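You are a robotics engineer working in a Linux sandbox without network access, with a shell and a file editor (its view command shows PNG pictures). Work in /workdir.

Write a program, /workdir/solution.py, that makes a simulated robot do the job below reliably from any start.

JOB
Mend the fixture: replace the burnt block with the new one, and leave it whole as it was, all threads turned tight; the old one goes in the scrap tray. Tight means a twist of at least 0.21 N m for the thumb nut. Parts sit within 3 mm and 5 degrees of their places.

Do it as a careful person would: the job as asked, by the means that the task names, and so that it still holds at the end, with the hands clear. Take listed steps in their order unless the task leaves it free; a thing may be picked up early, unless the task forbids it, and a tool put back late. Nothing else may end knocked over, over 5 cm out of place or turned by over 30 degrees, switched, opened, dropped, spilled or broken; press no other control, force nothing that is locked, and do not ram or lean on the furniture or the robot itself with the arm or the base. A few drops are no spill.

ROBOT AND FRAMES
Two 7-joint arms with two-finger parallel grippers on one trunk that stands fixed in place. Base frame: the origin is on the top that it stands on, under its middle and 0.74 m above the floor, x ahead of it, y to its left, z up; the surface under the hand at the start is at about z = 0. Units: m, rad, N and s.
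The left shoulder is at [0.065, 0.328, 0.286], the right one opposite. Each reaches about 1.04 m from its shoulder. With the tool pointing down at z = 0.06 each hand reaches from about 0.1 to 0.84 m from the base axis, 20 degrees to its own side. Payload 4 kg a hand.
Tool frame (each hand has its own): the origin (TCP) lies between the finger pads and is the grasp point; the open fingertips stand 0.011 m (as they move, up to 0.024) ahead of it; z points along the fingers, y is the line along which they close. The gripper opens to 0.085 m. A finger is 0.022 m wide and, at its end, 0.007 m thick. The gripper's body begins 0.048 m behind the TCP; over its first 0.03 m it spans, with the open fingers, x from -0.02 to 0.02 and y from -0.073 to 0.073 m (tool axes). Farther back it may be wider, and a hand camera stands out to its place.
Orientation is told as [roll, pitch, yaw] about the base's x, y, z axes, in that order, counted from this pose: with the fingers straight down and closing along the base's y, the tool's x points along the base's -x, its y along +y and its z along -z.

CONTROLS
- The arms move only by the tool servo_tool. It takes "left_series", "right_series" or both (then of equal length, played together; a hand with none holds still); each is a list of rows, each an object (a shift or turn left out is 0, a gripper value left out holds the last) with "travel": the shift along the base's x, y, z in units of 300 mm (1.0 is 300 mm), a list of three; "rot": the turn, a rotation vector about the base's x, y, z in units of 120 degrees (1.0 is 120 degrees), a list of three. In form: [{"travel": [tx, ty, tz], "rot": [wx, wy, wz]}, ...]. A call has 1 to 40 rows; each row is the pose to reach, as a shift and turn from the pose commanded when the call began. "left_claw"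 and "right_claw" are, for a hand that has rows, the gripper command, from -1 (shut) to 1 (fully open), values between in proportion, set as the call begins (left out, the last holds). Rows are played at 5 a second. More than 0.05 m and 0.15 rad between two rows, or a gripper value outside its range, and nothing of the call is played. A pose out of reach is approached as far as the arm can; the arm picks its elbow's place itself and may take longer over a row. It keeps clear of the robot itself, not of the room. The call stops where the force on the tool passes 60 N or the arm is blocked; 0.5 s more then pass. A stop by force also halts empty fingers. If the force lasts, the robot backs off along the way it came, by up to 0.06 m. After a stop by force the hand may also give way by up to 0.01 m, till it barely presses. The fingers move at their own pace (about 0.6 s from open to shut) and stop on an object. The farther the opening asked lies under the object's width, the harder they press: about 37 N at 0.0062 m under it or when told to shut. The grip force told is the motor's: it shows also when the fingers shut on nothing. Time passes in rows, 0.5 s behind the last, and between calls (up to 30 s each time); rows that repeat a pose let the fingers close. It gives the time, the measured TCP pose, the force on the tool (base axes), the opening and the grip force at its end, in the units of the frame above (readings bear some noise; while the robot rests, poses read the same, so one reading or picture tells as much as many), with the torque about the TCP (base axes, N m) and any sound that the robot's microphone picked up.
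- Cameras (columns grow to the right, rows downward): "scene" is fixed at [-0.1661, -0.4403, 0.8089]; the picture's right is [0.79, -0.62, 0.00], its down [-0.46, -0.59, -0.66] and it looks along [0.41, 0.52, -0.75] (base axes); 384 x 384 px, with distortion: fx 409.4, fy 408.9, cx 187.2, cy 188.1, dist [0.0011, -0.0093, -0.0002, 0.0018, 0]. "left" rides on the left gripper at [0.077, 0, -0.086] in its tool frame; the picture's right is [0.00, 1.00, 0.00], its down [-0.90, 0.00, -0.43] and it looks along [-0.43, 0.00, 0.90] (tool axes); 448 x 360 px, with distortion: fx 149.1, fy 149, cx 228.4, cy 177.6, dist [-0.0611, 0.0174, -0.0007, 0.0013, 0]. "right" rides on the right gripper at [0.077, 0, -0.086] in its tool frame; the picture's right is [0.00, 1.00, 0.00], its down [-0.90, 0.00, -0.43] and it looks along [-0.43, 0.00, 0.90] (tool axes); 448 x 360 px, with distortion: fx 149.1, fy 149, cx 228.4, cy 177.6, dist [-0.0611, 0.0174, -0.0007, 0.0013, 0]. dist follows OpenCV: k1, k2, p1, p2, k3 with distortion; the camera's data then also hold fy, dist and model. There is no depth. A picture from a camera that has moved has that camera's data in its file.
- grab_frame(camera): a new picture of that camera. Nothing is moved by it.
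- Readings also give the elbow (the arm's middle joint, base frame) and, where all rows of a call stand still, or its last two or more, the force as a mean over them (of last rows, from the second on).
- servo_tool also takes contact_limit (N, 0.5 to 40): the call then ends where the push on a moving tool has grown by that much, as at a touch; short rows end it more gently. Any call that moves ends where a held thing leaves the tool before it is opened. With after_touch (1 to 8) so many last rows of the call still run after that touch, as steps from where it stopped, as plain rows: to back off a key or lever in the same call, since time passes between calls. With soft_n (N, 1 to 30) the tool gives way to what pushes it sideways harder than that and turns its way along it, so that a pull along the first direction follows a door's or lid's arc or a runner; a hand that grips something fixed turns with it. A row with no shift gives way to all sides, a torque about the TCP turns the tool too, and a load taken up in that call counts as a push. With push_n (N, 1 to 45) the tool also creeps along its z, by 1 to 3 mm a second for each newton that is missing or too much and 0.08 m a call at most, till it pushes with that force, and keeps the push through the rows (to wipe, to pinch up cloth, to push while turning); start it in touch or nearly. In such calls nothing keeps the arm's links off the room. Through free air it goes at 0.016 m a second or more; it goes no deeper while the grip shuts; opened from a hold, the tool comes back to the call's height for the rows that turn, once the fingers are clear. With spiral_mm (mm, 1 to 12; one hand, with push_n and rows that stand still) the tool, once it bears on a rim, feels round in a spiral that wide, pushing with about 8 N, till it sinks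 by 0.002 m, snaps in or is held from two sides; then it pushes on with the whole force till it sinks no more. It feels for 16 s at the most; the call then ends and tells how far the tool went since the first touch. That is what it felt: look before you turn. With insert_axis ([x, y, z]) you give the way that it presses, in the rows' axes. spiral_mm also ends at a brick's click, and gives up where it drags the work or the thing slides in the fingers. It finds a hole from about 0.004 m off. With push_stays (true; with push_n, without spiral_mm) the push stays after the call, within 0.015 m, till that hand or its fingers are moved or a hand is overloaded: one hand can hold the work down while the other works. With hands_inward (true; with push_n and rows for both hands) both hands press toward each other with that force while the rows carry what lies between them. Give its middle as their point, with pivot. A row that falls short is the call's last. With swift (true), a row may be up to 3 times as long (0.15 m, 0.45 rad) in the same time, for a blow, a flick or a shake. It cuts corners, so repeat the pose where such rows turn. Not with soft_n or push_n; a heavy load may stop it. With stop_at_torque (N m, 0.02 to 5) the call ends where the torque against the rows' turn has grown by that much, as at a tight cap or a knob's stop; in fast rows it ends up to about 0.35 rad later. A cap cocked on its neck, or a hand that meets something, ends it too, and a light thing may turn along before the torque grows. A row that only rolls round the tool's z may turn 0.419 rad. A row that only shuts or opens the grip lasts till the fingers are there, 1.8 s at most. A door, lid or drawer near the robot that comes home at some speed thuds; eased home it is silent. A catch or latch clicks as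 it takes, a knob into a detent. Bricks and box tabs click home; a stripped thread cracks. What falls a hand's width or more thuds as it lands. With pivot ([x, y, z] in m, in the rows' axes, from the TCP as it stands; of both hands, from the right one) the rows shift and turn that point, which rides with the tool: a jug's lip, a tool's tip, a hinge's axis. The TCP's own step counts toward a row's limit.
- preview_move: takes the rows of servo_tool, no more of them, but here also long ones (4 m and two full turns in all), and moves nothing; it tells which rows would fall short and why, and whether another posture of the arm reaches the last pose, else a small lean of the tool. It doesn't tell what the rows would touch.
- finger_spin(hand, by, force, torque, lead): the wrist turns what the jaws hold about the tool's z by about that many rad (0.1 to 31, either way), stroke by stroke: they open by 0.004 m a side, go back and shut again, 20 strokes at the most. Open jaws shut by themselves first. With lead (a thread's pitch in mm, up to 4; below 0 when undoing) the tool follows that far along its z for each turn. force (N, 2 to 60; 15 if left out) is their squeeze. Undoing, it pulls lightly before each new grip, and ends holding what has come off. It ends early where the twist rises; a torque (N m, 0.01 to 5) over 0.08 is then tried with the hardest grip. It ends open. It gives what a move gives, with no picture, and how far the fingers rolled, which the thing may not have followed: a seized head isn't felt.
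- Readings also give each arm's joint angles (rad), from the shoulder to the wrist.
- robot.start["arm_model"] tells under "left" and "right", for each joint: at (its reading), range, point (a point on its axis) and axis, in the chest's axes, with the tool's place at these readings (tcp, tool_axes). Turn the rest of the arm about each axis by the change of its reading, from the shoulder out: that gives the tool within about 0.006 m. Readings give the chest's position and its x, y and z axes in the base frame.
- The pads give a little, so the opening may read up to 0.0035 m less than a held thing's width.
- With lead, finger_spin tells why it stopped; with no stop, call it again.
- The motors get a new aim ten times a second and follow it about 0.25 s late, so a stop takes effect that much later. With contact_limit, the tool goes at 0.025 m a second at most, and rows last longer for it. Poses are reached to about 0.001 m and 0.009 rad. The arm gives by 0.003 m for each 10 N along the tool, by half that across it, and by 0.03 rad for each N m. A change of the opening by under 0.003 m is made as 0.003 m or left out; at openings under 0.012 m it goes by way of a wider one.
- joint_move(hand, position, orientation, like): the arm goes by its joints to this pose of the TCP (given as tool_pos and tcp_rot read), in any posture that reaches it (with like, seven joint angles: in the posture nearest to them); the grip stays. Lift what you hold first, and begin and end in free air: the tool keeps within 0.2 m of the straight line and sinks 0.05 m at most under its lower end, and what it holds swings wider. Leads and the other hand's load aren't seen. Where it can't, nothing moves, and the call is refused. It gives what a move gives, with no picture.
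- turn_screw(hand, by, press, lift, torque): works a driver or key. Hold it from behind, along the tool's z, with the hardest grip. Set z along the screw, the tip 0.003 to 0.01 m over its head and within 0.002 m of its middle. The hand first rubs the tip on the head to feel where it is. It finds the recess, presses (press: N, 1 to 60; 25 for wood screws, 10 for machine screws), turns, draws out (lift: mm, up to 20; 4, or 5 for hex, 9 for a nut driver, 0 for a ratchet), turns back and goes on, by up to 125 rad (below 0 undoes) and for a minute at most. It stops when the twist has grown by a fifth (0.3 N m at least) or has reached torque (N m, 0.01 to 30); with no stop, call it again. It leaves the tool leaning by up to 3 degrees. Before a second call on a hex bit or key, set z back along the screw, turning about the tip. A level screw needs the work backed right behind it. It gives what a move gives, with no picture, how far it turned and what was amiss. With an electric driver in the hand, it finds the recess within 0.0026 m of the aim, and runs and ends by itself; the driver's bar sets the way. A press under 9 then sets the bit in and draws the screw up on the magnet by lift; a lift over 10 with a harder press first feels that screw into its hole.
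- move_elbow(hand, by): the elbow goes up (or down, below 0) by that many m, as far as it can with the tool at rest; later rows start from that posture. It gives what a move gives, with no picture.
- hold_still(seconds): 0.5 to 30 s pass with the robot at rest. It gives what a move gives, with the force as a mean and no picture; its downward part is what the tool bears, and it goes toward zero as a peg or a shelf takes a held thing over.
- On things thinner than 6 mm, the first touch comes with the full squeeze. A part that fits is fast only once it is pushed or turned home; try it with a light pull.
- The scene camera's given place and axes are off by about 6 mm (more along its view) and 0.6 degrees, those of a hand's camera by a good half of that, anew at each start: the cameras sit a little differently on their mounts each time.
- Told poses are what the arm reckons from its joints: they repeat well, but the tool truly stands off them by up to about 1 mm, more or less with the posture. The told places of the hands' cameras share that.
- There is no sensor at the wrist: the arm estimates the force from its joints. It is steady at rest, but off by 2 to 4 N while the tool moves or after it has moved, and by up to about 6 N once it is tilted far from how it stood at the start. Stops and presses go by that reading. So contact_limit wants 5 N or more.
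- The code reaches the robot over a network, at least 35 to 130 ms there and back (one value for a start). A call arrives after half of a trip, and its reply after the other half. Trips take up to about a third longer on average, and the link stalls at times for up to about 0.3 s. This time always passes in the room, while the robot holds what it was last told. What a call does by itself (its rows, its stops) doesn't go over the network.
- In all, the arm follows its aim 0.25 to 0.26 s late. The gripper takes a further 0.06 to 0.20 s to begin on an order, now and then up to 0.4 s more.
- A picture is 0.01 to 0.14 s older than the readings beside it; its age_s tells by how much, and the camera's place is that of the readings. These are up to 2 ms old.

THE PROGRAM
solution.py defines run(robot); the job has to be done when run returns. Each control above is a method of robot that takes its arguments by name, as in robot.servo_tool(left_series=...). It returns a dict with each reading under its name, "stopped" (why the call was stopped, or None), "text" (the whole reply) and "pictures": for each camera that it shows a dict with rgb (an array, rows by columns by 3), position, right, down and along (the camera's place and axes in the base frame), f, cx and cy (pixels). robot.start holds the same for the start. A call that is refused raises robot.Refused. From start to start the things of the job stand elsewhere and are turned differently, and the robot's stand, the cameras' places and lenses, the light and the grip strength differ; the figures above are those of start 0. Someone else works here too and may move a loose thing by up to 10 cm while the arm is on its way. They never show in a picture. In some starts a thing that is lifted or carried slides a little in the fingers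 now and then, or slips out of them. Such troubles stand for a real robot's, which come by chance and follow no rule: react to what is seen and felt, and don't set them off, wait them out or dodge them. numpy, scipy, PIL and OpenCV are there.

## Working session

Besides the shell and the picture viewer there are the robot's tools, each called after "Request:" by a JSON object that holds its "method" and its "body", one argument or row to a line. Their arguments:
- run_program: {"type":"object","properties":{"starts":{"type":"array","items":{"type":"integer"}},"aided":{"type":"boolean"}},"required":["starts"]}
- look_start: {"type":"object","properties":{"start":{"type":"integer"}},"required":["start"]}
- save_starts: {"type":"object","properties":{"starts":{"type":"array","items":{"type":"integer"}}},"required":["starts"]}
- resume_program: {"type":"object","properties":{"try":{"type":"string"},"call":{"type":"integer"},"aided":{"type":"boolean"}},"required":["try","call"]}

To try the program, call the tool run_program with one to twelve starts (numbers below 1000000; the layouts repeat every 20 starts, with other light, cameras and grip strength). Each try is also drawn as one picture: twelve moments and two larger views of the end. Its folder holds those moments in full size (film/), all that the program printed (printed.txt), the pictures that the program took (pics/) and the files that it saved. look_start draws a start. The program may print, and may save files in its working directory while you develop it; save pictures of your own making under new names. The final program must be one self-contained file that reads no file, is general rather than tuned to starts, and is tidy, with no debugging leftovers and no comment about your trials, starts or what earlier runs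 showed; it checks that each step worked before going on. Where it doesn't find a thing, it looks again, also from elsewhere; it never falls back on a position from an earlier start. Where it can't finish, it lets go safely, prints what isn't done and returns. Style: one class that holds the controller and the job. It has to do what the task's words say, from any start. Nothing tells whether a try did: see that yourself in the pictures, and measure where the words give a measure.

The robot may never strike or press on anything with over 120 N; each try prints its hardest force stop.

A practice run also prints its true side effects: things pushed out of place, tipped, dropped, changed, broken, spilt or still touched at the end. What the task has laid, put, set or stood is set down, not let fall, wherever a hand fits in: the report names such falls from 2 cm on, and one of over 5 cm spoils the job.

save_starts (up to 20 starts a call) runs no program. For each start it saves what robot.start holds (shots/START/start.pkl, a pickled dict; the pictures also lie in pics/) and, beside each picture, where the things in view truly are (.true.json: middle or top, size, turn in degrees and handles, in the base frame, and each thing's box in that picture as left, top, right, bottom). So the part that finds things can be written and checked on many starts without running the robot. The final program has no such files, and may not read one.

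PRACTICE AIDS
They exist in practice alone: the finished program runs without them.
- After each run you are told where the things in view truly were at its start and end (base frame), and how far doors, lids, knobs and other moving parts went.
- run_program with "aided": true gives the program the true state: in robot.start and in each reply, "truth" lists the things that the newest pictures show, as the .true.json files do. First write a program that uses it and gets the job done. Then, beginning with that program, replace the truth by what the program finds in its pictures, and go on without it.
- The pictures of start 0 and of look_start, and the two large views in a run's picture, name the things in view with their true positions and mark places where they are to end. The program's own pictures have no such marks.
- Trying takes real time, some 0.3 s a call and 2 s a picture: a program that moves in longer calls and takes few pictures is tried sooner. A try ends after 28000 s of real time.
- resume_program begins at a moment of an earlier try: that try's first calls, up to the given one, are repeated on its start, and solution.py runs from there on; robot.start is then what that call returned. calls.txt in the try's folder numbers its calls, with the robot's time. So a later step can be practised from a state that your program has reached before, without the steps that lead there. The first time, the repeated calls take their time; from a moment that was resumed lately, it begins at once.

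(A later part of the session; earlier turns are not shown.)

View /workdir/runs/035_start169/film.png

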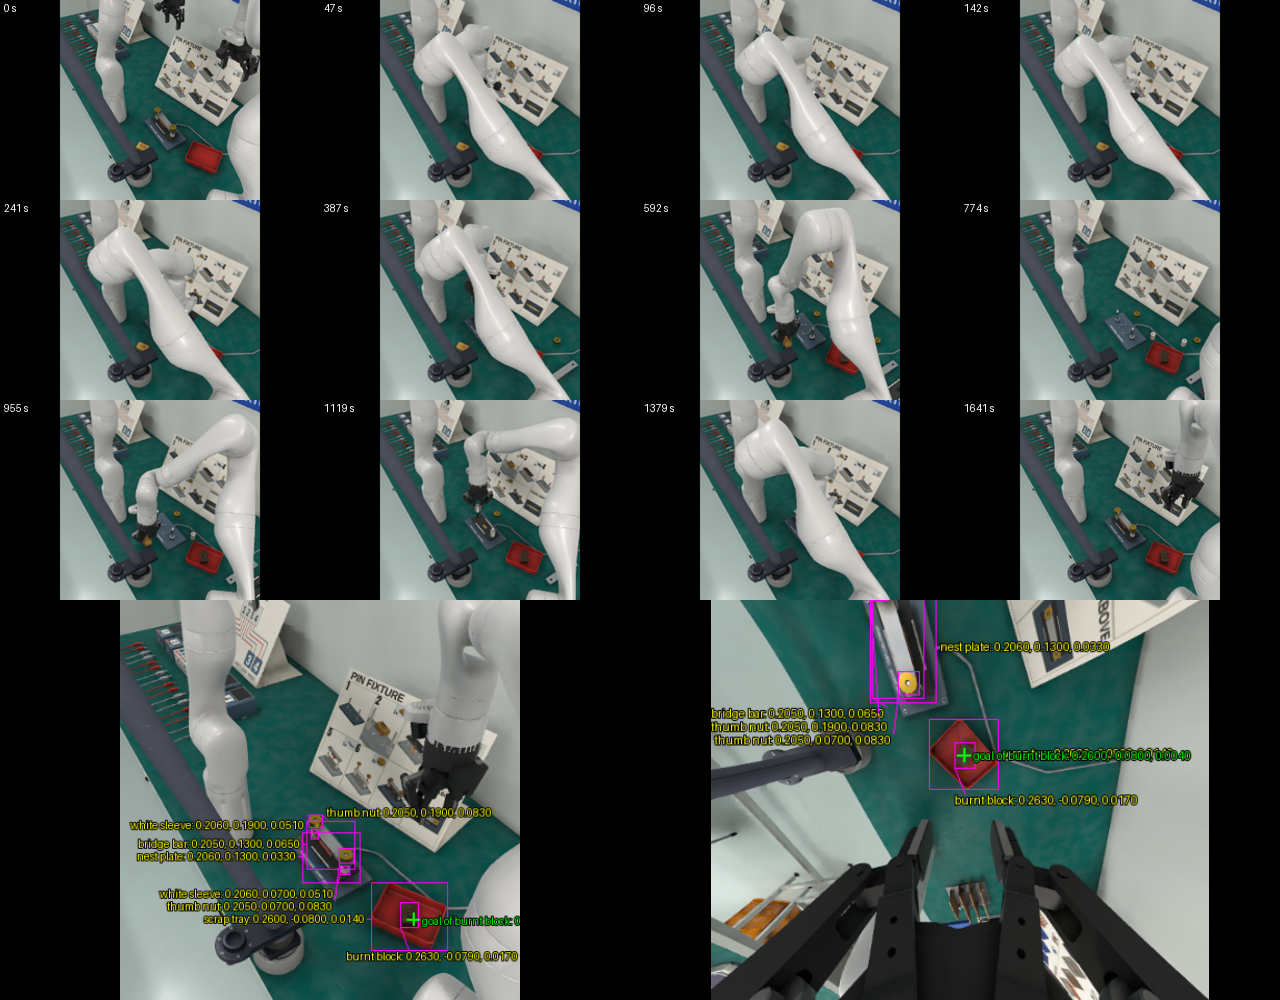

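```bash
cd /workdir && head -5 runs/035_start169/calls.txt | cut -c1-300; for s in 160 161 162 163 164 165 166 167 168 169; do echo -n "$s: "; awk '{print $0}' runs/035_start$s/calls.txt | grep -o -E "servo_tool|grab_frame|joint_move|finger_spin|hold_still|preview_move|move_elbow" | sort | uniq -c | tr '\n' ' '; echo; done; ls runs/035_start169/pics | head; ls runs/035_start169/pics | wc -l
```

```text
1 1.2 s servo_tool
2 2.2 s servo_tool
3 7.7 s servo_tool
4 7.8 s grab_frame
5 13.3 s servo_tool
160:       4 finger_spin      83 grab_frame      55 preview_move     385 servo_tool 
161:       4 finger_spin      84 grab_frame      55 preview_move     408 servo_tool 
162:       4 finger_spin      79 grab_frame      51 preview_move     361 servo_tool 
163:       4 finger_spin      79 grab_frame      51 preview_move     365 servo_tool 
164:       4 finger_spin      87 grab_frame      60 preview_move     373 servo_tool 
165:       4 finger_spin      79 grab_frame      51 preview_move     440 servo_tool 
166:       4 finger_spin     102 grab_frame      71 preview_move     445 servo_tool 
167:       4 finger_spin      82 grab_frame      54 preview_move     373 servo_tool 
168:       4 finger_spin     108 grab_frame      73 preview_move     494 servo_tool 
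169:       4 finger_spin     141 grab_frame     100 preview_move     629 servo_tool 
000_left.json
000_left.png
000_right.json
000_right.png
000_scene.json
000_scene.png
005_right.json
005_right.png
008_left.json
008_left.png
288
```

```bash
cd /workdir && sed -n 1,420p solution.py
```

```text
"""Mends the pin fixture: takes it apart, swaps the burnt block for the new one and builds it up again.

Things are found by fitting models of their edges to the pictures of the working hand's camera.
A frame is a 4 x 4 matrix. A tool pose is [x, y, z, yaw, tilt about x, tilt about y]; its yaw runs on
beyond a full turn, as the wrist does.
"""
from contextlib import suppress
from functools import lru_cache
from itertools import groupby, product
from types import SimpleNamespace as Record

import cv2
import numpy as np
from scipy.spatial.transform import Rotation


# ---------------------------------------------------------------- geometry

def frame(position=(0, 0, 0), turn=(0, 0, 0)):
    result = np.eye(4)
    result[:3, :3] = cv2.Rodrigues(np.array(turn, float))[0]
    result[:3, 3] = position
    return result


def apply(transform, points):
    return np.asarray(points, float) @ transform[:3, :3].T + transform[:3, 3]


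def tool_frame(pose):
    return frame(pose[:3], (pose[4], pose[5], 0)) @ frame(turn=(0, 0, pose[3])) @ np.diag([-1.0, 1, -1, 1])


def tool_pose(tool):
    tilt = tilt_of(-tool[:3, 2])
    return np.r_[tool[:3, 3], heading(-tool[:3, 0] @ frame(turn=(*tilt, 0))[:3, :3]), tilt]


def heading(vector):
    return np.arctan2(vector[1], vector[0])


def direction(angle):
    return np.array([np.cos(angle), np.sin(angle)])


def wrap(angle, period=2 * np.pi):
    return (angle + period / 2) % period - period / 2


def tilt_of(axis):
    """The turn about x and y that takes the vertical into this axis."""
    return np.arctan2(np.hypot(*axis[:2]), axis[2]) * direction(heading(axis) + np.pi / 2)


def at_height(pose, z):
    return np.r_[pose[:2], z, pose[3:]]


def ramp(value, low, high):
    return np.clip((value - low) / (high - low), 0, 1)


def prism(outline, bottom, top, is_round=False, drawn=True):
    """A convex upright solid; one without height is a mark on a face."""
    sides = np.roll(outline, -1, 0) - outline
    normals = np.c_[sides[:, 1], -sides[:, 0]] / np.linalg.norm(sides, axis=1)[:, None]
    walls = np.c_[normals, np.zeros(len(outline)), (normals * outline).sum(1)]
    return Record(outline=outline, bottom=bottom, top=top, is_round=is_round, drawn=drawn,
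                  planes=np.r_[walls, [[0, 0, 1, top], [0, 0, -1, -bottom]]],
                  corners=np.array([(x, y, z) for z in (bottom, top) for x, y in outline]))


def box(length, width, bottom, top, x=0.0, y=0.0, drawn=True):
    outline = np.array([[1, 1], [-1, 1], [-1, -1], [1, -1]]) * [length / 2, width / 2] + [x, y]
    return prism(outline, bottom, top, False, drawn)


def disc(diameter, bottom, top, x=0.0, y=0.0, drawn=True):
    outline = direction(np.arange(16) * np.pi / 8).T * diameter * 0.506 + [x, y]
    return prism(outline, bottom, top, True, drawn)


def shifted(solids, by):
    return [prism(s.outline + by[:2], s.bottom + by[2], s.top + by[2], s.is_round, s.drawn) for s in solids]


def hidden(solids, points, eye, margin):
    """Tells which of the points the solids, grown by the margin, hide from the eye."""
    result = np.zeros(len(points), bool)
    for solid in solids:
        if solid.top > solid.bottom:
            room = solid.planes[:, 3] + margin - points @ solid.planes[:, :3].T
            rate = (eye - points) @ solid.planes[:, :3].T
            rate[np.abs(rate) < 1e-12] = 1e-12
            enters = np.where(rate < 0, room / rate, 0).max(1)
            leaves = np.where(rate > 0, room / rate, 1).min(1)
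            result |= enters < leaves
    return result


def edge_points(solids, eye, with_sides):
    """Points along the top rims of the drawn solids, or along all edges, with the edges' directions."""
    starts, ends = [], []
    for solid in (s for s in solids if s.drawn or with_sides):
        low, high = np.split(solid.corners, 2)
        starts.append(high)
        ends.append(np.roll(high, -1, 0))
        if with_sides and solid.top > solid.bottom + 0.003:
            facing = solid.planes[:-2, :3] @ eye > solid.planes[:-2, 3]
            upright = (facing != np.roll(facing, 1)) | (not solid.is_round)
            starts += [low, low[upright]]
            ends += [np.roll(low, -1, 0), high[upright]]
    starts, spans = np.concatenate(starts), np.concatenate(ends) - np.concatenate(starts)
    lengths = np.linalg.norm(spans, axis=1)
    counts = np.ceil(lengths / 0.004).astype(int)
    edge = np.repeat(np.arange(len(counts)), counts)
    along = np.concatenate([(np.arange(count) + 0.5) / count for count in counts])
    return starts[edge] + spans[edge] * along[:, None], spans[edge] / lengths[edge, None]


def fingertip(gap):
    """How far the fingertips stand ahead of the TCP at this opening."""
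    return np.sqrt(0.0572 ** 2 - (gap / 2 - 0.005) ** 2) - 0.0332


def gripper_hulls(gap):
    """Corners of convex pieces that enclose fingers, links and palm, in the tool frame."""
    pad, tip = gap / 2, fingertip(gap)
    pieces = [
        [(0.011, pad, tip), (0.011, pad + 0.008, tip), (0.011, pad + 0.016, tip - 0.012),
         (0.0135, pad + 0.022, tip - 0.036), (0.011, pad, tip - 0.038)],
        [(0.0195, pad + 0.002, tip - 0.04), (0.0195, pad + 0.014, tip - 0.038), (0.0195, 0.02, -0.09),
         (0.0195, 0.007, -0.08)],
        [(0.0135, pad + 0.01, tip - 0.04), (0.0135, pad + 0.027, tip - 0.036),
         (0.0135, 0.045 + 0.65 * pad, -0.072), (0.0135, 0.03, -0.085)],
        [(0.02, 0, -0.05), (0.02, 0.022, -0.05), (0.0375, 0.04, -0.088), (0.0375, 0, -0.088)]]
    return [np.array([(front * x, side * y, z) for x, y, z in piece for front in (-1, 1)])
            for piece in pieces for side in (-1, 1)]


@lru_cache
def hand_points(gap):
    """Points that fill the gripper, its camera and the wrist, in the tool frame."""
    hulls = gripper_hulls(gap) + [box(0.05, 0.09, -0.12, -0.075, 0.08).corners,
                                  box(0.09, 0.09, -0.36, -0.11).corners]
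    return np.concatenate([(share * hull[:, None] + (1 - share) * hull).reshape(-1, 3)
                           for hull in hulls for share in (0.25, 0.5)])


# ---------------------------------------------------------------- what the job is made of

SIDES = {'left': 1, 'right': -1}
SHOULDER = np.array([0.065, 0.328, 0.286])
UPPER_ARM, FOREARM, WRIST_BEHIND_TCP = 0.421, 0.314, 0.31
# The left arm's column, and the mast with its foot; then the circles outside which a hand can turn freely.
POSTS = [disc(0.13, 0, 0.7, 0.06, 0.33), box(0.13, 0.05, 0, 0.7, -0.045), box(0.19, 0.055, 0, 0.125, -0.025),
         disc(0.1, 0, 0.1)]
ROUND_POSTS = (((0.06, 0.33), 0.19), ((-0.02, 0), 0.15))
WRIST_SWING = 0.75 * np.pi
TRAVEL_HEIGHT, OVERVIEW_HEIGHT, CLEAR_HEIGHT = 0.145, 0.32, 0.39
# The hand can lean far with its camera up, but less far with its camera down.
FAR_LEAN, LEAN = 1.02, 0.55
PRESS = 0.003
GOOD_FIT = 0.55
AT_REST = (0.005, 0.005, 0.0002, 0.002, 0.002, 0.1)
ANYHOW = (0.005, 0.005, 0.005, 0.15, 0.15, 0.15)
FLOORS = (0, 0.004, 0.012, 0.036, 0.076)

STUDS = (-0.06, 0.06)
STUD_TIP, THREAD_START, STUD_LEDGE = 0.0885, 0.0835, 0.076
PITCH, THREAD_TURNS = 0.00125, 6
TIGHTENING_TORQUE = 0.5
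BASE_SIZE = np.array([0.1946, 0.103])
BASE = ([box(*BASE_SIZE, 0, 0.012)]
        + [disc(0.023, 0.012, 0.028, x, drawn=False) for x in STUDS]
        + [disc(0.008, 0.028, STUD_TIP, x, drawn=False) for x in STUDS]
        + [box(0.004, 0.025, 0.012, 0.017, x, drawn=False) for x in (-0.028, 0.028)])

UPRIGHT, ON_SIDE, ON_END, OVERTURNED = (0, 0, 0), (np.pi / 2, 0, 0), (0, np.pi / 2, 0), (np.pi, 0, 0)

# A kind's frame lies in the middle of its underside, x along its length. The fingertips stay `clear` above
# that underside, `rests` are the ways it can lie, `catches` the heights at which it can snag going on,
# and `sure` is the score at which a search accepts it.
NUT = Record(size=(0.03, 0.03, 0.015), is_round=True, colour='brass', sure=0.57, clear=0.0024,
             rests=(UPRIGHT, ON_END, OVERTURNED), catches=(STUD_TIP,),
             solids=[disc(0.03, 0.0045, 0.015), disc(0.015, 0, 0.0045)] + [disc(0.0085, z, z) for z in (0, 0.015)])
SLEEVE = Record(size=(0.02, 0.02, 0.03), is_round=True, colour='pale', sure=0.7, clear=0.006,
                rests=(UPRIGHT, ON_END), catches=(STUD_TIP, STUD_LEDGE),
                solids=[disc(0.02, 0, 0.03)] + [disc(0.008, z, z) for z in (0, 0.03)])
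BAR = Record(size=(0.152, 0.026, 0.022), is_round=False, colour='pale and red', sure=0.62, clear=0.009,
             rests=(UPRIGHT, ON_SIDE, OVERTURNED), catches=(STUD_TIP - 0.012, STUD_LEDGE - 0.012),
             solids=[box(0.152, 0.026, 0.012, 0.022), box(0.05, 0.024, 0, 0.012, drawn=False)]
             + [disc(0.009, z, z, x) for x, z in product(STUDS, (0.012, 0.022))])
PLATE = Record(size=(0.152, 0.056, 0.008), is_round=False, colour='grey', sure=0.62, clear=0.0018,
               rests=(UPRIGHT, OVERTURNED), catches=(STUD_TIP, STUD_LEDGE),
               solids=[box(0.152, 0.056, 0, 0.008)] + [box(0.025, 0.011, z, z) for z in (0, 0.008)]
               + [disc(0.009, z, z, x) for x, z in product(STUDS, (0, 0.008))]
               + [box(0.074, 0.004, 0.008, 0.01, 0, y) for y in (-0.026, 0.026)])
BLOCK = Record(size=(0.048, 0.03, 0.025), is_round=False, colour='brass', sure=0.52, clear=0.005,
               rests=(UPRIGHT, ON_SIDE, ON_END, OVERTURNED), catches=(0.017,),
               solids=[box(0.048, 0.03, 0, 0.016), box(0.022, 0.009, 0.016, 0.025, drawn=False)])
BURNT_BLOCK = Record(**{**vars(BLOCK), 'colour': 'brown'})
TRAY = Record(size=(0.13, 0.1, 0.028), is_round=False, colour='red', sure=0.58, rests=(UPRIGHT,),
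              solids=[box(0.13, 0.1, 0, 0.004, drawn=False), box(0.13, 0.1, 0.028, 0.028)]
              + [box(0.003, 0.1, 0, 0.028, x, drawn=False) for x in (-0.0635, 0.0635)]
              + [box(0.13, 0.003, 0, 0.028, 0, y, drawn=False) for y in (-0.0485, 0.0485)])

# Maps of the table top have x in their columns and y in their rows.
CELL, MAP_CORNER = 0.0025, np.array([-0.1, -0.6])
MAP = np.stack(np.meshgrid(np.arange(320), np.arange(480)), -1) * CELL + MAP_CORNER
WORK_AREA = (np.abs(MAP - (0.26, 0)) < (0.29, 0.52)).all(-1)


def cells(points):
    """The index of the map's cells under these points."""
    index = np.round((np.asarray(points)[..., :2] - MAP_CORNER) / CELL).astype(int)
    return np.clip(index[..., 1], 0, MAP.shape[0] - 1), np.clip(index[..., 0], 0, MAP.shape[1] - 1)


def brush(size):
    return cv2.getStructuringElement(cv2.MORPH_ELLIPSE, (size, size))


def distance_from(mask):
    return cv2.distanceTransform((mask == 0).astype(np.uint8), cv2.DIST_L2, 5) * CELL


def is_clear(pose, width, heights):
    """Tells whether the hand, opened for this width, is above all heights at the pose."""
    points = apply(tool_frame(pose), hand_points(width + 0.014))
    return (points[:, 2] > heights[cells(points)]).all()


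def crowding(pose, width, obstacles):
    """The share of the hand that is low over obstacles at the pose."""
    points = apply(tool_frame(pose), hand_points(width + 0.014))
    return np.mean(obstacles[cells(points)] * (points[:, 2] < 0.27))


def middle(kind, pose):
    return apply(pose, (0, 0, kind.size[2] / 2))


def span(kind, pose):
    """The heights of a thing's lowest and highest points."""
    heights = apply(pose, np.concatenate([solid.corners for solid in kind.solids]))[:, 2]
    return heights.min(), heights.max()


def jogged(kind, pose, shift, turn):
    """The frame of a thing that is turned about its middle and shifted."""
    centre = middle(kind, pose)
    return frame(centre + shift, turn) @ frame(-centre) @ pose


def laid(kind, turned, place, floor):
    """The frame of a thing that is turned this way and rests on the floor with its middle over the place."""
    return frame((*(place[:2] - middle(kind, turned)[:2]), floor - span(kind, turned)[0])) @ turned


def settled(kind, pose, floor):
    """The frame of a thing that has come to rest from this one, on the side that was lowest."""
    up = max((sign * pose[:3, axis] for axis, sign in product(range(3), (1, -1))), key=lambda axis: axis[2])
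    return laid(kind, frame(turn=(*-tilt_of(up), 0)) @ pose, middle(kind, pose), floor)


def overturned(kind, pose):
    """The frame of a thing that is turned over while its main body stays in place."""
    return pose @ frame((0, 0, kind.solids[0].bottom + kind.solids[0].top), OVERTURNED)


def righted(kind, pose):
    """The same frame, but with its z upward for a sleeve, whose ends are alike."""
    return overturned(kind, pose) if kind is SLEEVE and pose[2, 2] < -0.1 else pose


def is_level(pose):
    return pose[2, 2] > 0.999


# ---------------------------------------------------------------- pictures

def project(view, points, camera=None):
    camera = view.camera if camera is None else camera
    local = (points - camera[:3, 3]) @ camera[:3, :3]
    depth = np.maximum(local[..., 2], 1e-3)
    x, y = local[..., 0] / depth, local[..., 1] / depth
    fx, fy, cx, cy, k1, k2, p1, p2, k3 = view.lens
    r = np.minimum(x * x + y * y, 6)
    return np.clip(np.stack([fx * (x * k + 2 * p1 * x * y + p2 * (r + 2 * x * x)) + cx,
                             fy * (y * k + p1 * (r + 2 * y * y) + 2 * p2 * x * y) + cy], -1), -5000, 5000)


def sample(image, pixels):
    flat = pixels.reshape(-1, 2).astype(np.float32)
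    padded = np.pad(flat, ((0, 1024 - len(flat) % 1024), (0, 0))).reshape(-1, 1024, 2)
    values = cv2.remap(image, padded, None, cv2.INTER_LINEAR).reshape(-1, *image.shape[2:])
    return values[:len(flat)].reshape(pixels.shape[:-1] + image.shape[2:])


def from_above(view, image, z):
    """The map that the picture gives of the level plane at this height."""
    return sample(image, project(view, np.dstack([MAP, np.full(MAP.shape[:2], z)])))


def silhouette(view, hulls):
    mask = np.zeros(view.image.shape[:2], np.float32)
    for hull in hulls:
        cv2.fillConvexPoly(mask, cv2.convexHull(np.round(project(view, hull)).astype(np.int32)), 1.0)
    return mask


def hulls_of(things):
    return [apply(pose, s.corners) for solids, pose in things for s in solids if s.top > s.bottom]


def place_camera(view, camera):
    """Sets where the view was taken from, and masks the gripper in it."""
    view.camera = camera
    gripper = [] if view.tool is None else [apply(view.tool, hull) for hull in gripper_hulls(view.gap)]
    view.open = cv2.erode(1 - silhouette(view, gripper), np.ones((3, 3), np.uint8), borderValue=0)


def camera_frame(picture):
    axes = Rotation.from_matrix(np.array([picture['right'], picture['down'], picture['along']]).T)
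    return frame(picture['position'], axes.as_rotvec())


def make_view(picture, camera, tool=None, gap=None):
    """A picture with its camera, and with a map for each colour that matters."""
    lens = (picture['f'], picture.get('fy', picture['f']), picture['cx'] - 0.5, picture['cy'] - 0.5,
            *picture.get('dist', [0] * 5))
    view = Record(told=camera, tool=tool, gap=gap, lens=lens,
                  image=cv2.GaussianBlur(picture['rgb'].astype(np.float32), (0, 0), 0.6))
    place_camera(view, view.told)
    balanced = view.image
    if tool is not None:
        gripper = view.image[cv2.erode(1 - view.open, brush(15)) > 0]
        cast = gripper[np.ptp(gripper, axis=1) < 8 + 0.3 * gripper.mean(1)].mean(0)
        balanced = view.image * cast.mean() / cast
    log = np.log(balanced + 8)
    red, blue = log[..., 0] - log[..., 1], log[..., 2] - log[..., 1]
    grey = ramp(np.abs(blue - red), 0.2, 0.1) * ramp(np.abs(red), 0.28, 0.16)
    warm = ramp(red, -0.08, 0.05) * ramp(red, 0.7, 0.5)
    glare = ramp(view.image[..., :2].min(-1), 225, 245)
    view.colours = {'mat': ramp(red + blue, -0.15, -0.35) * ramp(red, -0.15, -0.3) * ramp(blue, -0.45, -0.3),
                    'red': ramp(red, 0.35, 0.55) * ramp(blue, -0.45, -0.3),
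                    'brass': np.maximum(warm * ramp(red - blue, 0.25, 0.5) * ramp(blue, -0.12, -0.28), glare),
                    'brown': warm * ramp(red - blue, 0.08, 0.2),
                    'grey': grey,
                    'pale': grey * ramp(balanced[..., 0], 60, 90)}
    view.colours['pale and red'] = np.maximum(view.colours['pale'], view.colours['red'])
    return view


def visible_edges(view, solids, pose, others, with_sides):
    """The model's edge points that the view can show, with their pixels and the edges' normals there."""
    eye = apply(np.linalg.inv(pose), view.camera[:3, 3])
    points, directions = edge_points(solids, eye, with_sides)
    seen = ~hidden(solids, points, eye, -0.0003)
    for other, other_pose in others:
        into = np.linalg.inv(other_pose) @ pose
        seen &= ~hidden(other, apply(into, points), apply(into, eye), 0.0005)
    pixels = project(view, apply(pose, points))
    along = project(view, apply(pose, points + directions * 1e-4)) - pixels
    size = np.linalg.norm(along, axis=1)
    seen &= (sample(view.open, pixels) > 0.99) & (size > 0.01)
    return points[seen], pixels[seen], along[seen, ::-1] * [1, -1] / size[seen, None]


def edge_strength(view, pixels, normals):
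    along = normals[..., ::-1] * [1, -1]
    step = sum(sample(view.image, pixels + along * k + normals * 0.75)
               - sample(view.image, pixels + along * k - normals * 0.75) for k in (-1, 0, 1))
    return np.linalg.norm(step, axis=-1) / 3


def best_shift(view, pixels, normals, reach):
    shifts = np.array(list(product(np.arange(-reach, reach + 1.0), repeat=2)))
    strength = edge_strength(view, pixels + shifts[:, None], normals[None])
    return shifts[(strength / (strength + 20)).mean(1).argmax()]


def match_edges(view, pixels, normals, reach):
    """For each pixel, the nearest strong edge along its normal and how far that edge can be trusted."""
    steps = np.arange(-reach - 0.5, reach + 0.51, 0.5)
    strength = edge_strength(view, pixels[:, None] + steps[:, None] * normals[:, None], normals[:, None])
    before, here, after = strength[:, :-2], strength[:, 1:-1], strength[:, 2:]
    merit = ((here >= before) & (here > after)) * here / (here + 20) * np.exp(-0.5 * (steps[1:-1] / reach) ** 2)
    best = np.arange(len(pixels)), merit.argmax(1)
    curve = np.minimum(before[best] + after[best] - 2 * here[best], -1e-6)
    offsets = (steps[1:-1][best[1]] + 0.25 * (before[best] - after[best]) / curve) * (merit[best] > 0)
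    return pixels + offsets[:, None] * normals, ramp(here[best], 5, 20) * (merit[best] > 0)


def fit_edges(views, solids, pose_of, spread, search, others=(), with_sides=False, camera_of=None):
    """Finds the parameters, each expected within its spread of 0, that lay the model's edges on the views'.

    Returns them, and for each point of the edges how well the views bear it out.
    """
    def errors(values):
        pose = pose_of(values)
        return np.concatenate([
            ((project(view, apply(pose, points), camera_of and camera_of(values, view)) - found) * normals).sum(1)
            for view, points, found, normals, _ in matches])

    x, spread = np.zeros(len(spread)), np.array(spread, float)
    for reach in (3, 3, 2, 1.5, 1.5) if search > 4 else (3, 2, 1.5):
        matches = []
        for view in views:
            if camera_of:
                place_camera(view, camera_of(x, view))
            points, pixels, normals = visible_edges(view, solids, pose_of(x), others, with_sides)
            if len(points) >= 10:
                found, trust = match_edges(view, pixels + best_shift(view, pixels, normals, search), normals, reach)
                matches.append((view, points, found, normals, trust))
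        if not matches:
            return x, np.zeros(1)
```

```bash
cd /workdir && sed -n 420,900p solution.py
```

```text
            return x, np.zeros(1)
        trust = np.concatenate([match[-1] for match in matches])
        for step in range(1, 7):
            error = errors(x)
            slopes = np.stack([(errors(x + nudge / 100) - error) * 100 for nudge in np.diag(spread)], 1)
            weights = trust / (1 + (error / max(0.5, (reach + search) / step)) ** 2)
            x = x - spread * np.linalg.solve(slopes.T @ (slopes * weights[:, None]) + np.eye(len(x)),
                                             slopes.T @ (weights * error) + x / spread)
        search = 0
    return x, trust * np.exp(-0.5 * (errors(x) / 0.8) ** 2)


def cover(views, rewards, ground, kind, guess):
    """Shakes a thing about over the ground, ever less, keeping the frames that cover most of the views' rewards."""
    rng, corners, centre = np.random.default_rng(0), kind.solids[0].corners, middle(kind, guess)
    points = apply(guess, rng.dirichlet(np.full(len(corners), 1 / len(corners)), 60) @ corners) - centre
    best, reach = np.zeros((1, 6)), 0.008 + 0.2 * kind.size[0]
    for scale in 0.7 ** np.arange(10):
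        tries = rng.choice(best, 1000) + rng.normal(size=(1000, 6)) * scale * (reach, reach, 0.012, 0.12, 0.12, 0.45)
        moved = points @ Rotation.from_rotvec(-tries[:, 3:]).as_matrix() + centre + tries[:, None, :3]
        gains = sum(sample(reward, project(view, moved)) for view, reward in zip(views, rewards))
        gain = np.where(ground[cells(moved)] & (moved[..., 2] > 0), gains, -len(views)).mean(1)
        strayed = np.linalg.norm(moved[..., :2] - centre[:2], axis=-1).min(1) > 0.025
        best = tries[np.argsort(9 * strayed - gain)[:30]]
    return jogged(kind, guess, *np.split(best.mean(0), 2))


# ---------------------------------------------------------------- the controller and the job

class Mender:
    """Does the job with one arm, the one across from the fixture; the other waits at the side."""

    def __init__(self, robot):
        self.robot, self.reading = robot, robot.start
        self.aims, self.brackets = {}, {}
        for hand in SIDES:
            self.hand = hand
            self.aim = self.measured()
            self.brackets[hand] = np.linalg.inv(tool_frame(self.aim)) @ camera_frame(robot.start['pictures'][hand])
        self.camera_error = np.eye(4)
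        self.fixture = None
        self.good_posture = None
        self.held = None
        self.mat_seen = np.zeros(MAP.shape[:2], bool)
        self.taken_spots = []
        self.rng = np.random.default_rng(0)

        def part(name, kind, x=0.0, z=0.0):
            return Record(name=name, kind=kind, seat=np.array([x, 0, z]), pose=None, grip=None, width=None,
                          square=False, state='found', misses=0)

        self.nuts = [part('thumb nut', NUT, x, 0.076) for x in STUDS]
        self.bar = part('bridge bar', BAR, z=0.054)
        self.sleeves = [part('sleeve', SLEEVE, x, 0.036) for x in STUDS]
        self.plate = part('nest plate', PLATE, z=0.028)
        self.burnt = part('burnt block', BURNT_BLOCK, z=0.012)
        self.new = part('new block', BLOCK, z=0.012)
        self.tray = part('scrap tray', TRAY)
        self.stack = [self.burnt, self.plate, *self.sleeves, self.bar, *self.nuts]

    # ------------------------------------------------------------ the job

    def run(self):
        steps = [('find the fixture', self.find_fixture), ('find the new block and the tray', self.survey_table)]
        steps += [(f'take off a {p.name}', self.take_off, p) for p in self.stack[:0:-1]]
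        steps += [('put the burnt block in the tray', self.scrap)]
        steps += [(f'fit a {p.name}', self.put_on, p) for p in [self.new, *self.stack[1:]]]
        steps += [('check the finished job', self.inspect)]
        for number, (_, action, *parts) in enumerate(steps):
            try:
                action(*parts)
            except (RuntimeError, self.robot.Refused) as trouble:
                print(f'Stopped: {trouble}. Not done:', '; '.join(step[0] for step in steps[number:]))
                break
        self.withdraw()

    def take_off(self, part):
        self.bring(part, self.lay_aside, self.is_aside)

    def scrap(self):
        self.bring(self.burnt, self.lay_in_tray, self.is_in_tray)

    def put_on(self, part):
        for _ in range(3):
            self.bring(part, self.mount, self.is_mounted)
            if part.kind is not NUT or self.screw_on(part):
                return
            part.state = 'found'
        raise RuntimeError('a thumb nut will not go tight')

    def bring(self, part, deliver, has_arrived):
        """Picks the part up and delivers it, from wherever it is, till it is seen to have arrived.

        A part that could not be gripped squarely is laid aside first, to be gripped anew.
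        """
        for _ in range(14):
            self.regain_posture()
            self.find(part)
            if has_arrived(part):
                return
            if self.pick(part):
                (deliver if part.square else self.lay_aside)(part)
            elif part.misses % 3 == 2:
                self.make_room(part)
        raise RuntimeError(f'the {part.name} could not be brought to its place')

    def make_room(self, part):
        """Lays aside the nearest of the parts that lie on the mat close to this one."""
        def spine(thing):
            along = np.linspace(-0.5, 0.5, 9) * (thing.kind.size[0] - thing.kind.size[1])
            return middle(thing.kind, thing.pose) + along[:, None] * thing.pose[:3, 0]

        def room(other):
            apart = np.linalg.norm(spine(other)[:, None] - spine(part), axis=-1).min()
            return apart - (other.kind.size[1] + part.kind.size[1]) / 2

        for other in sorted((*self.stack, self.new), key=room):
            is_in_the_way = other is not part and room(other) < 0.03 and span(other.kind, other.pose)[0] < 0.003
            if is_in_the_way and self.pick(other):
                return self.lay_aside(other)

    def inspect(self):
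        for part in (self.bar, *self.nuts):
            self.find(part)
            if not self.is_seated(part):
                raise RuntimeError(f'the {part.name} is not in its place')
        self.scrap()

    def withdraw(self):
        try:
            if self.held:
                self.lay_aside(self.held)
        except (RuntimeError, self.robot.Refused):
            self.set_down(self.held, at_height(self.aim, self.aim[2] - span(self.held.kind, self.held_pose())[0]))
        self.move(at_height(self.aim, max(self.aim[2], OVERVIEW_HEIGHT)))

    # ------------------------------------------------------------ where parts belong

    def seat_of(self, part, z=None):
        return self.fixture @ frame(part.seat if z is None else (*part.seat[:2], z))

    def offset(self, part):
        """Where the part is from its seat, in the fixture's axes."""
        return apply(np.linalg.inv(self.seat_of(part)), part.pose[:3, 3])

    def is_lined_up(self, part):
        turn = wrap(heading(part.pose[:, 0]) - heading(self.fixture[:, 0]), np.pi)
        return (np.hypot(*self.offset(part)[:2]) < 0.003 and part.pose[2, 2] > 0.997
                and (part.kind.is_round or abs(turn) < 0.08))

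    def is_seated(self, part):
        return self.is_lined_up(part) and abs(self.offset(part)[2]) < 0.003

    def is_mounted(self, part):
        """Tells whether the part was felt to go all the way down, and is seen to have stayed there."""
        return (part.state == 'bedded' and self.is_lined_up(part)
                and self.offset(part)[2] < (0.01 if part.kind is NUT else 0.003))

    def is_aside(self, part):
        return part.state == 'set down' and part.pose[2, 2] > 0.98 and part.pose[2, 3] < 0.003

    def is_in_tray(self, part):
        """Tells whether the part lies in the tray. One that fell in is set down anew, if the hand gets at it."""
        if part.state != 'set down' and part.misses < 6:
            return False
        self.find(self.tray)
        place = apply(np.linalg.inv(self.tray.pose), middle(part.kind, part.pose))
        return (np.abs(place) < [0.052, 0.037, 0.025]).all()

    # ------------------------------------------------------------ handling parts

    def pick(self, part):
        """Grips the part and lifts it; tells whether it is in the hand."""
        threaded = part.kind is NUT and self.is_lined_up(part) and part.pose[2, 3] < THREAD_START + 0.002
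        if self.unscrew(part) if threaded else self.grasp(part):
            start = self.aim
            if not self.move(at_height(start, max(start[2] + 0.01, TRAVEL_HEIGHT)), step=0.01, guard=20) and self.held:
                self.set_down(part, start)
        part.misses = 0 if self.held else part.misses + 1
        return self.held is not None

    def grasp(self, part):
        """Shuts the fingers on the part, after a last look from close by if it lies loose."""
        if self.is_seated(part):
            part.pose = self.seat_of(part)
        try:
            pose, width = self.choose(self.grasps(part), f'grip the {part.name}', part)
        except RuntimeError:
            return False
        across = tool_frame(pose)[:3, 1]
        back = np.cross(across, np.cross((0, 0, 1), across)) * max(0.03, np.ptp(span(part.kind, part.pose)) + 0.01)
        if not self.travel(pose + np.r_[back, 0, 0, 0], width + 0.014):
            return False
        if not self.is_lined_up(part):
            planned = part.pose
            if not self.lower(pose + np.r_[back, 0, 0, 0], step=0.01):
                return False
            if not self.confirm(part, self.look()) and not part.misses:
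                return False
            shift = (middle(part.kind, part.pose) - middle(part.kind, planned)) * (1, 1, 0)
            if np.linalg.norm(shift) > 0.012 or part.pose[:3, 2] @ planned[:3, 2] < 0.9:
                return False
            part.pose = frame(shift) @ planned
            pose[:3] += shift
            self.move(pose + np.r_[back, 0, 0, 0])
        if self.straddle(part, pose) and self.close_on(width):
            self.take_hold(part, width)
            return True
        self.open_to(max(width, self.gap()) + 0.014)
        return False

    def straddle(self, part, pose):
        """Lowers the open fingers round the part. After a miss, a little way down its sides will do."""
        if self.lower(pose, step=0.006):
            return True
        pose = np.r_[self.measured()[:3] + (0, 0, 0.002), pose[3:]]
        tips = apply(tool_frame(pose), (0, 0, fingertip(self.gap())))
        return part.misses > 0 and tips[2] < span(part.kind, part.pose)[1] - 0.003 and self.move(pose)

    def closings(self, part):
        """The lines along which the fingers can close on the part, with its width along each."""
        kind, axes = part.kind, part.pose[:3, :3].T
        lines = [(axes[k], kind.size[k]) for k in ((2,) if kind.is_round else (0, 1, 2)) if kind.size[k] < 0.06]
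        if kind.is_round:
            yaw = self.yaw_at(part.pose[:3, 3]) if is_level(part.pose) else heading(axes[2])
            first = np.cross(axes[2], (*direction(yaw), 0)) if is_level(part.pose) else (*direction(yaw + np.pi / 2), 0)
            lines += [(apply(frame(turn=axes[2] * k * np.pi / 8), first), kind.size[1]) for k in range(8)]
        return [(sign * line, width) for line, width in lines if abs(line[2]) < 0.85 for sign in (1, -1)]

    def grasps(self, part):
        """Ways to grip the part, the more mixed the more often it was missed.

        A part that lies over is best taken with a lean, so that it can be stood up. Away from its middle,
        the bar is thinner by its pad.
        """
        kind, centre = part.kind, middle(part.kind, part.pose)
        corners = np.clip(np.concatenate([solid.corners for solid in kind.solids]), -0.03, 0.03)
        clear = kind.clear if part.pose[2, 2] > 0.9 else 0.003
        places = (0, -0.02, 0.02, -0.04, 0.04, -0.06, 0.06) if kind.size[0] > 0.1 else (0,)
        for (across, width), lean in product(self.closings(part), (0, -0.25, 0.25, -LEAN, LEAN, FAR_LEAN)):
            down = tool_frame(np.r_[0, 0, 0, heading(across) - np.pi / 2, 0, 0])
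            down = down @ frame(turn=(-np.arcsin(across[2]), 0, 0))
            tool = down @ frame(turn=(0, lean, 0))
            up = righted(kind, tool_frame(np.zeros(6)) @ tool.T @ part.pose)[:3, 2]
            askew = np.linalg.norm(tilt_of(up))
            left_over = max(0, askew - (LEAN if up[0] > 0.3 else FAR_LEAN))
            reverses = part.grip is not None and tool[:3, 0] @ part.pose[:3, 0] * part.grip[0, 0] < -0.9
            cost = ((askew > 0.04) + 3 * (width != kind.size[1]) + 0.3 * abs(lean) + 0.5 * askew + 2 * left_over
                    + 2 * abs(across[2]) + 0.6 * reverses)
            depth = ((apply(part.pose, corners) - centre) @ down[:3, 2]).max() - clear
            for along, short in product(places, (0, 0.003, 0.007)):
                if short < depth + (-0.002 if kind.is_round else 0.001):
                    pads = depth - short - 0.008 * np.cos(lean) - 0.011 * abs(np.sin(lean))
                    thinner = kind.solids[0].bottom * (abs(along) > 0.03 and width == kind.size[2])
                    place = centre + part.pose[:3, :3] @ (along, 0, thinner / 2) + pads * down[:3, 2]
                    pose = tool_pose(frame(place - tool[:3, 2] * (fingertip(width) - 0.008)) @ tool)
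                    yield cost + 40 * abs(along) + 250 * short + part.misses * self.rng.random(), pose, width - thinner

    def take_hold(self, part, width):
        """Notes how the part lies in the fingers, which have just centred it."""
        level = tool_frame(np.zeros(6))
        turned = level @ np.linalg.inv(tool_frame(np.r_[self.measured()[:3], self.aim[3:]])) @ part.pose
        turned[1, 3] -= middle(part.kind, turned)[1] * (width in part.kind.size)
        part.grip, part.width = level @ righted(part.kind, turned), width
        part.square = (is_level(part.pose) and is_level(turned) and width == part.kind.size[1]
                       and abs(turned[0, 3]) < 0.005)
        part.state, self.held = 'held', part

    def held_pose(self):
        return tool_frame(self.aim) @ self.held.grip

    def note_loss(self, part):
        """Notes that the part has left the fingers, and expects it under them."""
        pose = self.held_pose()
        part.pose = settled(part.kind, pose, self.heights([part])[cells(middle(part.kind, pose))])
        part.state, self.held = 'lost', None

    def sits_true(self, part):
        """Looks at the part in the fingers and measures it; tells whether it is still as it was gripped."""
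        view = self.look()
        guess = view.tool @ part.grip
        spread = (0.003, 0.0007, 0.0005, 0.005, 0.01, 0.01)
        fit = self.fit_part(part, [view], guess, spread, 2, view.tool)
        moved = (middle(part.kind, fit.pose) - middle(part.kind, guess)) @ view.tool[:3, :3]
        if fit.score < 0.45 or np.linalg.norm(moved) > 0.002:
            return False
        part.grip = frame((0.7 * moved[0], 0, 0)) @ part.grip
        return True

    def carrying_pose(self, part, place, floor, yaw, lean=(0, 0), most=FAR_LEAN):
        """The tool pose that rests the held part on the floor, as nearly upright as this much tilt can turn it."""
        tilt = -tilt_of((tool_frame(np.r_[0, 0, 0, yaw, 0, 0]) @ part.grip)[:3, 2])
        pose = np.r_[0, 0, 0, yaw, lean + tilt * most / max(most, np.linalg.norm(tilt))]
        turned = tool_frame(pose) @ part.grip
        pose[:3] = (laid(part.kind, turned, place, floor) - turned)[:3, 3]
        if not part.square:
            pose[2] -= min(0, apply(tool_frame(pose), hand_points(part.width + 0.014))[:, 2].min() - 0.001)
        return pose

    def yaw_for(self, part, along):
        """The tool's yaw at which the held part's length points this way."""
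        return along - heading((tool_frame(np.zeros(6)) @ part.grip)[:, 0])

    def lay_aside(self, part):
        """Sets the held part down on a free spot of the mat, upright or turned toward that."""
        for attempt in range(5):
            options = []
            for cost, spot, yaws in self.free_spots(part):
                for yaw, most in product(yaws, (FAR_LEAN,) if part.square else (FAR_LEAN, LEAN, 0.01)):
                    pose = self.carrying_pose(part, spot, 0, yaw, most=most)
                    planned = tool_frame(pose) @ part.grip
                    askew = sum(np.linalg.norm(tilt_of(f[:3, 2])) for f in (planned, settled(part.kind, planned, 0)))
                    options.append((cost + 4 * askew + 200 * span(part.kind, planned)[0], pose, part.width))
            pose, _ = self.choose(options, f'lay the {part.name} aside')
            if not self.travel(pose):
                if not self.held:
                    return
            elif attempt == 4 or self.spot_is_free(part, tool_frame(pose) @ part.grip):
                return self.set_down(part, pose)
        raise RuntimeError(f'the {part.name} could not be carried aside')

    def lay_in_tray(self, part):
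        """Sets the held part down in the tray, leaning the hand where the tray is too near the shoulder."""
        if np.linalg.norm(self.aim[:2] - self.tray.pose[:2, 3]) > 0.06:
            self.find(self.tray)
        if not self.held:
            return
        options = []
        for x, turn, lean, aside in product((0, -0.02, 0.02), np.arange(12) * np.pi / 6, (0, 0.2, 0.35, 0.5),
                                            (0, -0.6, 0.6, -1.2, 1.2)):
            place = apply(self.tray.pose, (x, 0, 0))
            outward = heading(place - self.shoulder()) + aside
            pose = self.carrying_pose(part, place, 0.004, outward + turn, lean * direction(outward + np.pi / 2))
            options.append((2 * lean + 10 * abs(x), pose, part.width))
        pose, _ = self.choose(options, 'reach into the tray')
        if self.travel(pose):
            self.set_down(part, pose)
        elif self.held:
            self.lay_aside(part)

    def set_down(self, part, pose):
        """Lowers the held part till it bears, lets go and rises."""
        self.move(at_height(pose, min(self.aim[2], pose[2] + 0.05)))
        self.lower(at_height(pose, min(self.aim[2], pose[2] + 0.01)), step=0.006)
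        for depth in (PRESS, 2 * PRESS, 4 * PRESS):
            if not self.held or self.lag() > PRESS / 2 or not self.lower(at_height(pose, pose[2] - depth)):
                break
        self.release(part, pose, 'set down')

    def release(self, part, pose, state):
        """Lets go of the part, which rests where this tool pose was to bring it."""
        if self.held:
            planned = tool_frame(pose) @ part.grip
            part.pose = settled(part.kind, planned, span(part.kind, planned)[0] if part.square else 0)
            part.state, self.held = state, None
            self.play([at_height(self.aim, self.measured()[2] - 0.0005)], part.width + 0.014)
            if np.hypot(*pose[4:]) > 0.1:
                self.move(np.r_[apply(tool_frame(self.aim), (0, 0, -0.035)), self.aim[3:]], step=0.008, guard=8)
        self.rise()

    def mount(self, part):
        """Puts the held part on its studs or into its seat; one that has slid in the fingers is laid aside."""
        kind, seat = part.kind, self.seat_of(part)[:3, 3]
        floor = THREAD_START if kind is NUT else seat[2]
        yaws = ([self.yaw_at(seat) + k * np.pi / 6 for k in range(12)] if kind.is_round else
                [self.yaw_for(part, heading(self.fixture[:, 0])) + k * np.pi for k in range(2)])
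        pose, _ = self.choose(((0, self.carrying_pose(part, seat, floor, yaw), part.width) for yaw in yaws),
                              f'fit the {part.name}')
        stages = [pose[2] - floor + catch for catch in kind.catches]
        if self.travel(pose) and self.move(at_height(pose, stages[0] + 0.022)) and self.sits_true(part):
            pose = self.carrying_pose(part, seat, floor, pose[3])
            self.settle(at_height(pose, stages[0] + 0.008))
            if all(self.sink(part, z) for z in stages) and self.bed(pose[2]):
                return self.release(part, pose, 'bedded')
        if self.held:
            self.rise()
        if self.held:
            self.lay_aside(part)

    def sink(self, part, z):
        """Gets the held part past a height at which it can snag, feeling round for the way if it does."""
        for radii in ((0.0003, 0.0013), (0.0013, 0.0024), (0.0024, 0.0035), None):
            if not self.held:
                return False
            if self.lower(at_height(self.aim, z - PRESS)):
                return True
            if radii is None or self.measured()[2] > z + 0.004:
                return False
            centre = at_height(self.aim, self.measured()[2] - 0.0024)
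            share = np.linspace(0, 1, 25)
            spiral = np.tile(centre, (len(share), 1))
            spiral[:, :2] += (np.interp(share, (0, 1), radii) * direction(4 * np.pi * share)).T
            if not part.kind.is_round:
                spiral[:, 3] += 0.012 * np.sin(10 * np.pi * share)
            self.play([*spiral, centre])
            if self.lag() < 0.0012:
                self.move(np.r_[self.measured()[:2], self.aim[2:]])

    def bed(self, z):
        """Lowers the held part the rest of the way; tells whether it came to bear at the right height."""
        self.lower(at_height(self.aim, z - 0.002), step=0.005)
        return self.held is not None and self.measured()[2] < z + 0.0025

    # ------------------------------------------------------------ threads

    def reach_for_nut(self, nut, z, sense):
        """Sets the open fingers round a nut whose underside is at this height on its stud.

        Returns the stroke that the hand has room for in this sense of turning, or 0 if it cannot get there.
        """
        place = self.seat_of(nut, z + NUT.clear + fingertip(NUT.size[1]))[:3, 3]
        yaws = self.neutral_yaw(place) + sense * np.linspace(-WRIST_SWING, WRIST_SWING, 33)
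        heights = self.heights([nut])
        runs = groupby(yaws, lambda yaw: is_clear(np.r_[place, yaw, 0, 0], NUT.size[1], heights))
        widest = max((list(run) for has_room, run in runs if has_room), key=len, default=None)
        if widest:
            start = np.r_[place, widest[0], 0, 0]
            if self.travel(start, 0.042) and self.lower(start, step=0.006):
                return widest[-1] - widest[0]
        return 0

    def comes_loose(self):
        """Pulls lightly on the gripped nut; tells whether it follows."""
        start, z = self.aim, self.measured()[2]
        self.move(at_height(start, start[2] + 0.004))
        follows = self.measured()[2] > z + 0.0028
        if not follows:
            self.move(start)
        return follows

    def unscrew(self, nut):
        """Turns the nut back stroke by stroke; tells whether it ends holding it."""
        to_go = max(THREAD_START - nut.pose[2, 3], 0)
        stroke = self.reach_for_nut(nut, THREAD_START - to_go, 1)
        start, turns = self.aim, 0
        while stroke and turns < 2 * THREAD_TURNS and self.close_on(NUT.size[1]):
            turns += stroke / (2 * np.pi)
            rise = min(turns * PITCH, to_go + 0.001)
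            self.move(start + [0, 0, rise, stroke, 0, 0])
            if rise > to_go + 0.0005:
                nut.pose = self.seat_of(nut, THREAD_START)
                self.take_hold(nut, NUT.size[1])
                if self.comes_loose():
                    return True
                self.held = None
            self.open_to(0.042)
            self.move(start + [0, 0, rise, 0, 0, 0])
        self.open_to(0.042)
        return False

    def screw_on(self, nut):
        """Runs the nut down its stud with a light grip, then tightens it; tells whether it is tight and home."""
        stroke = self.reach_for_nut(nut, THREAD_START, -1)
        if not stroke:
            return False
        start, free_turns = self.aim, THREAD_TURNS - 0.75
        count = int(np.ceil(free_turns * 2 * np.pi / -stroke - 0.01))
        for drop in np.linspace(0, free_turns * PITCH, count + 1)[1:]:
            gripped = self.close_on(NUT.size[1], 0.005)
            if gripped:
                self.move(start - [0, 0, drop + 0.001, free_turns * 2 * np.pi / count, 0, 0])
            self.open_to(0.042)
            if not gripped:
                return False
            self.move(start - [0, 0, drop, 0, 0, 0])
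        proofs = 0
        for _ in range(5):
            self.move(at_height(start, max(self.aim[2], start[2] - THREAD_TURNS * PITCH)))
            self.reading = self.robot.finger_spin(hand=self.hand, by=12, lead=PITCH * 1000, force=40 if proofs else 15,
                                                  torque=TIGHTENING_TORQUE)
            self.aim = self.measured()
            proofs = proofs + 1 if 'torque' in (self.reading['stopped'] or '') else 0
            if proofs == 2:
                break
        nut.pose = self.seat_of(nut)
        self.open_to(0.044)
        self.find(nut)
        return proofs == 2 and self.is_seated(nut)

    # ------------------------------------------------------------ finding things
```

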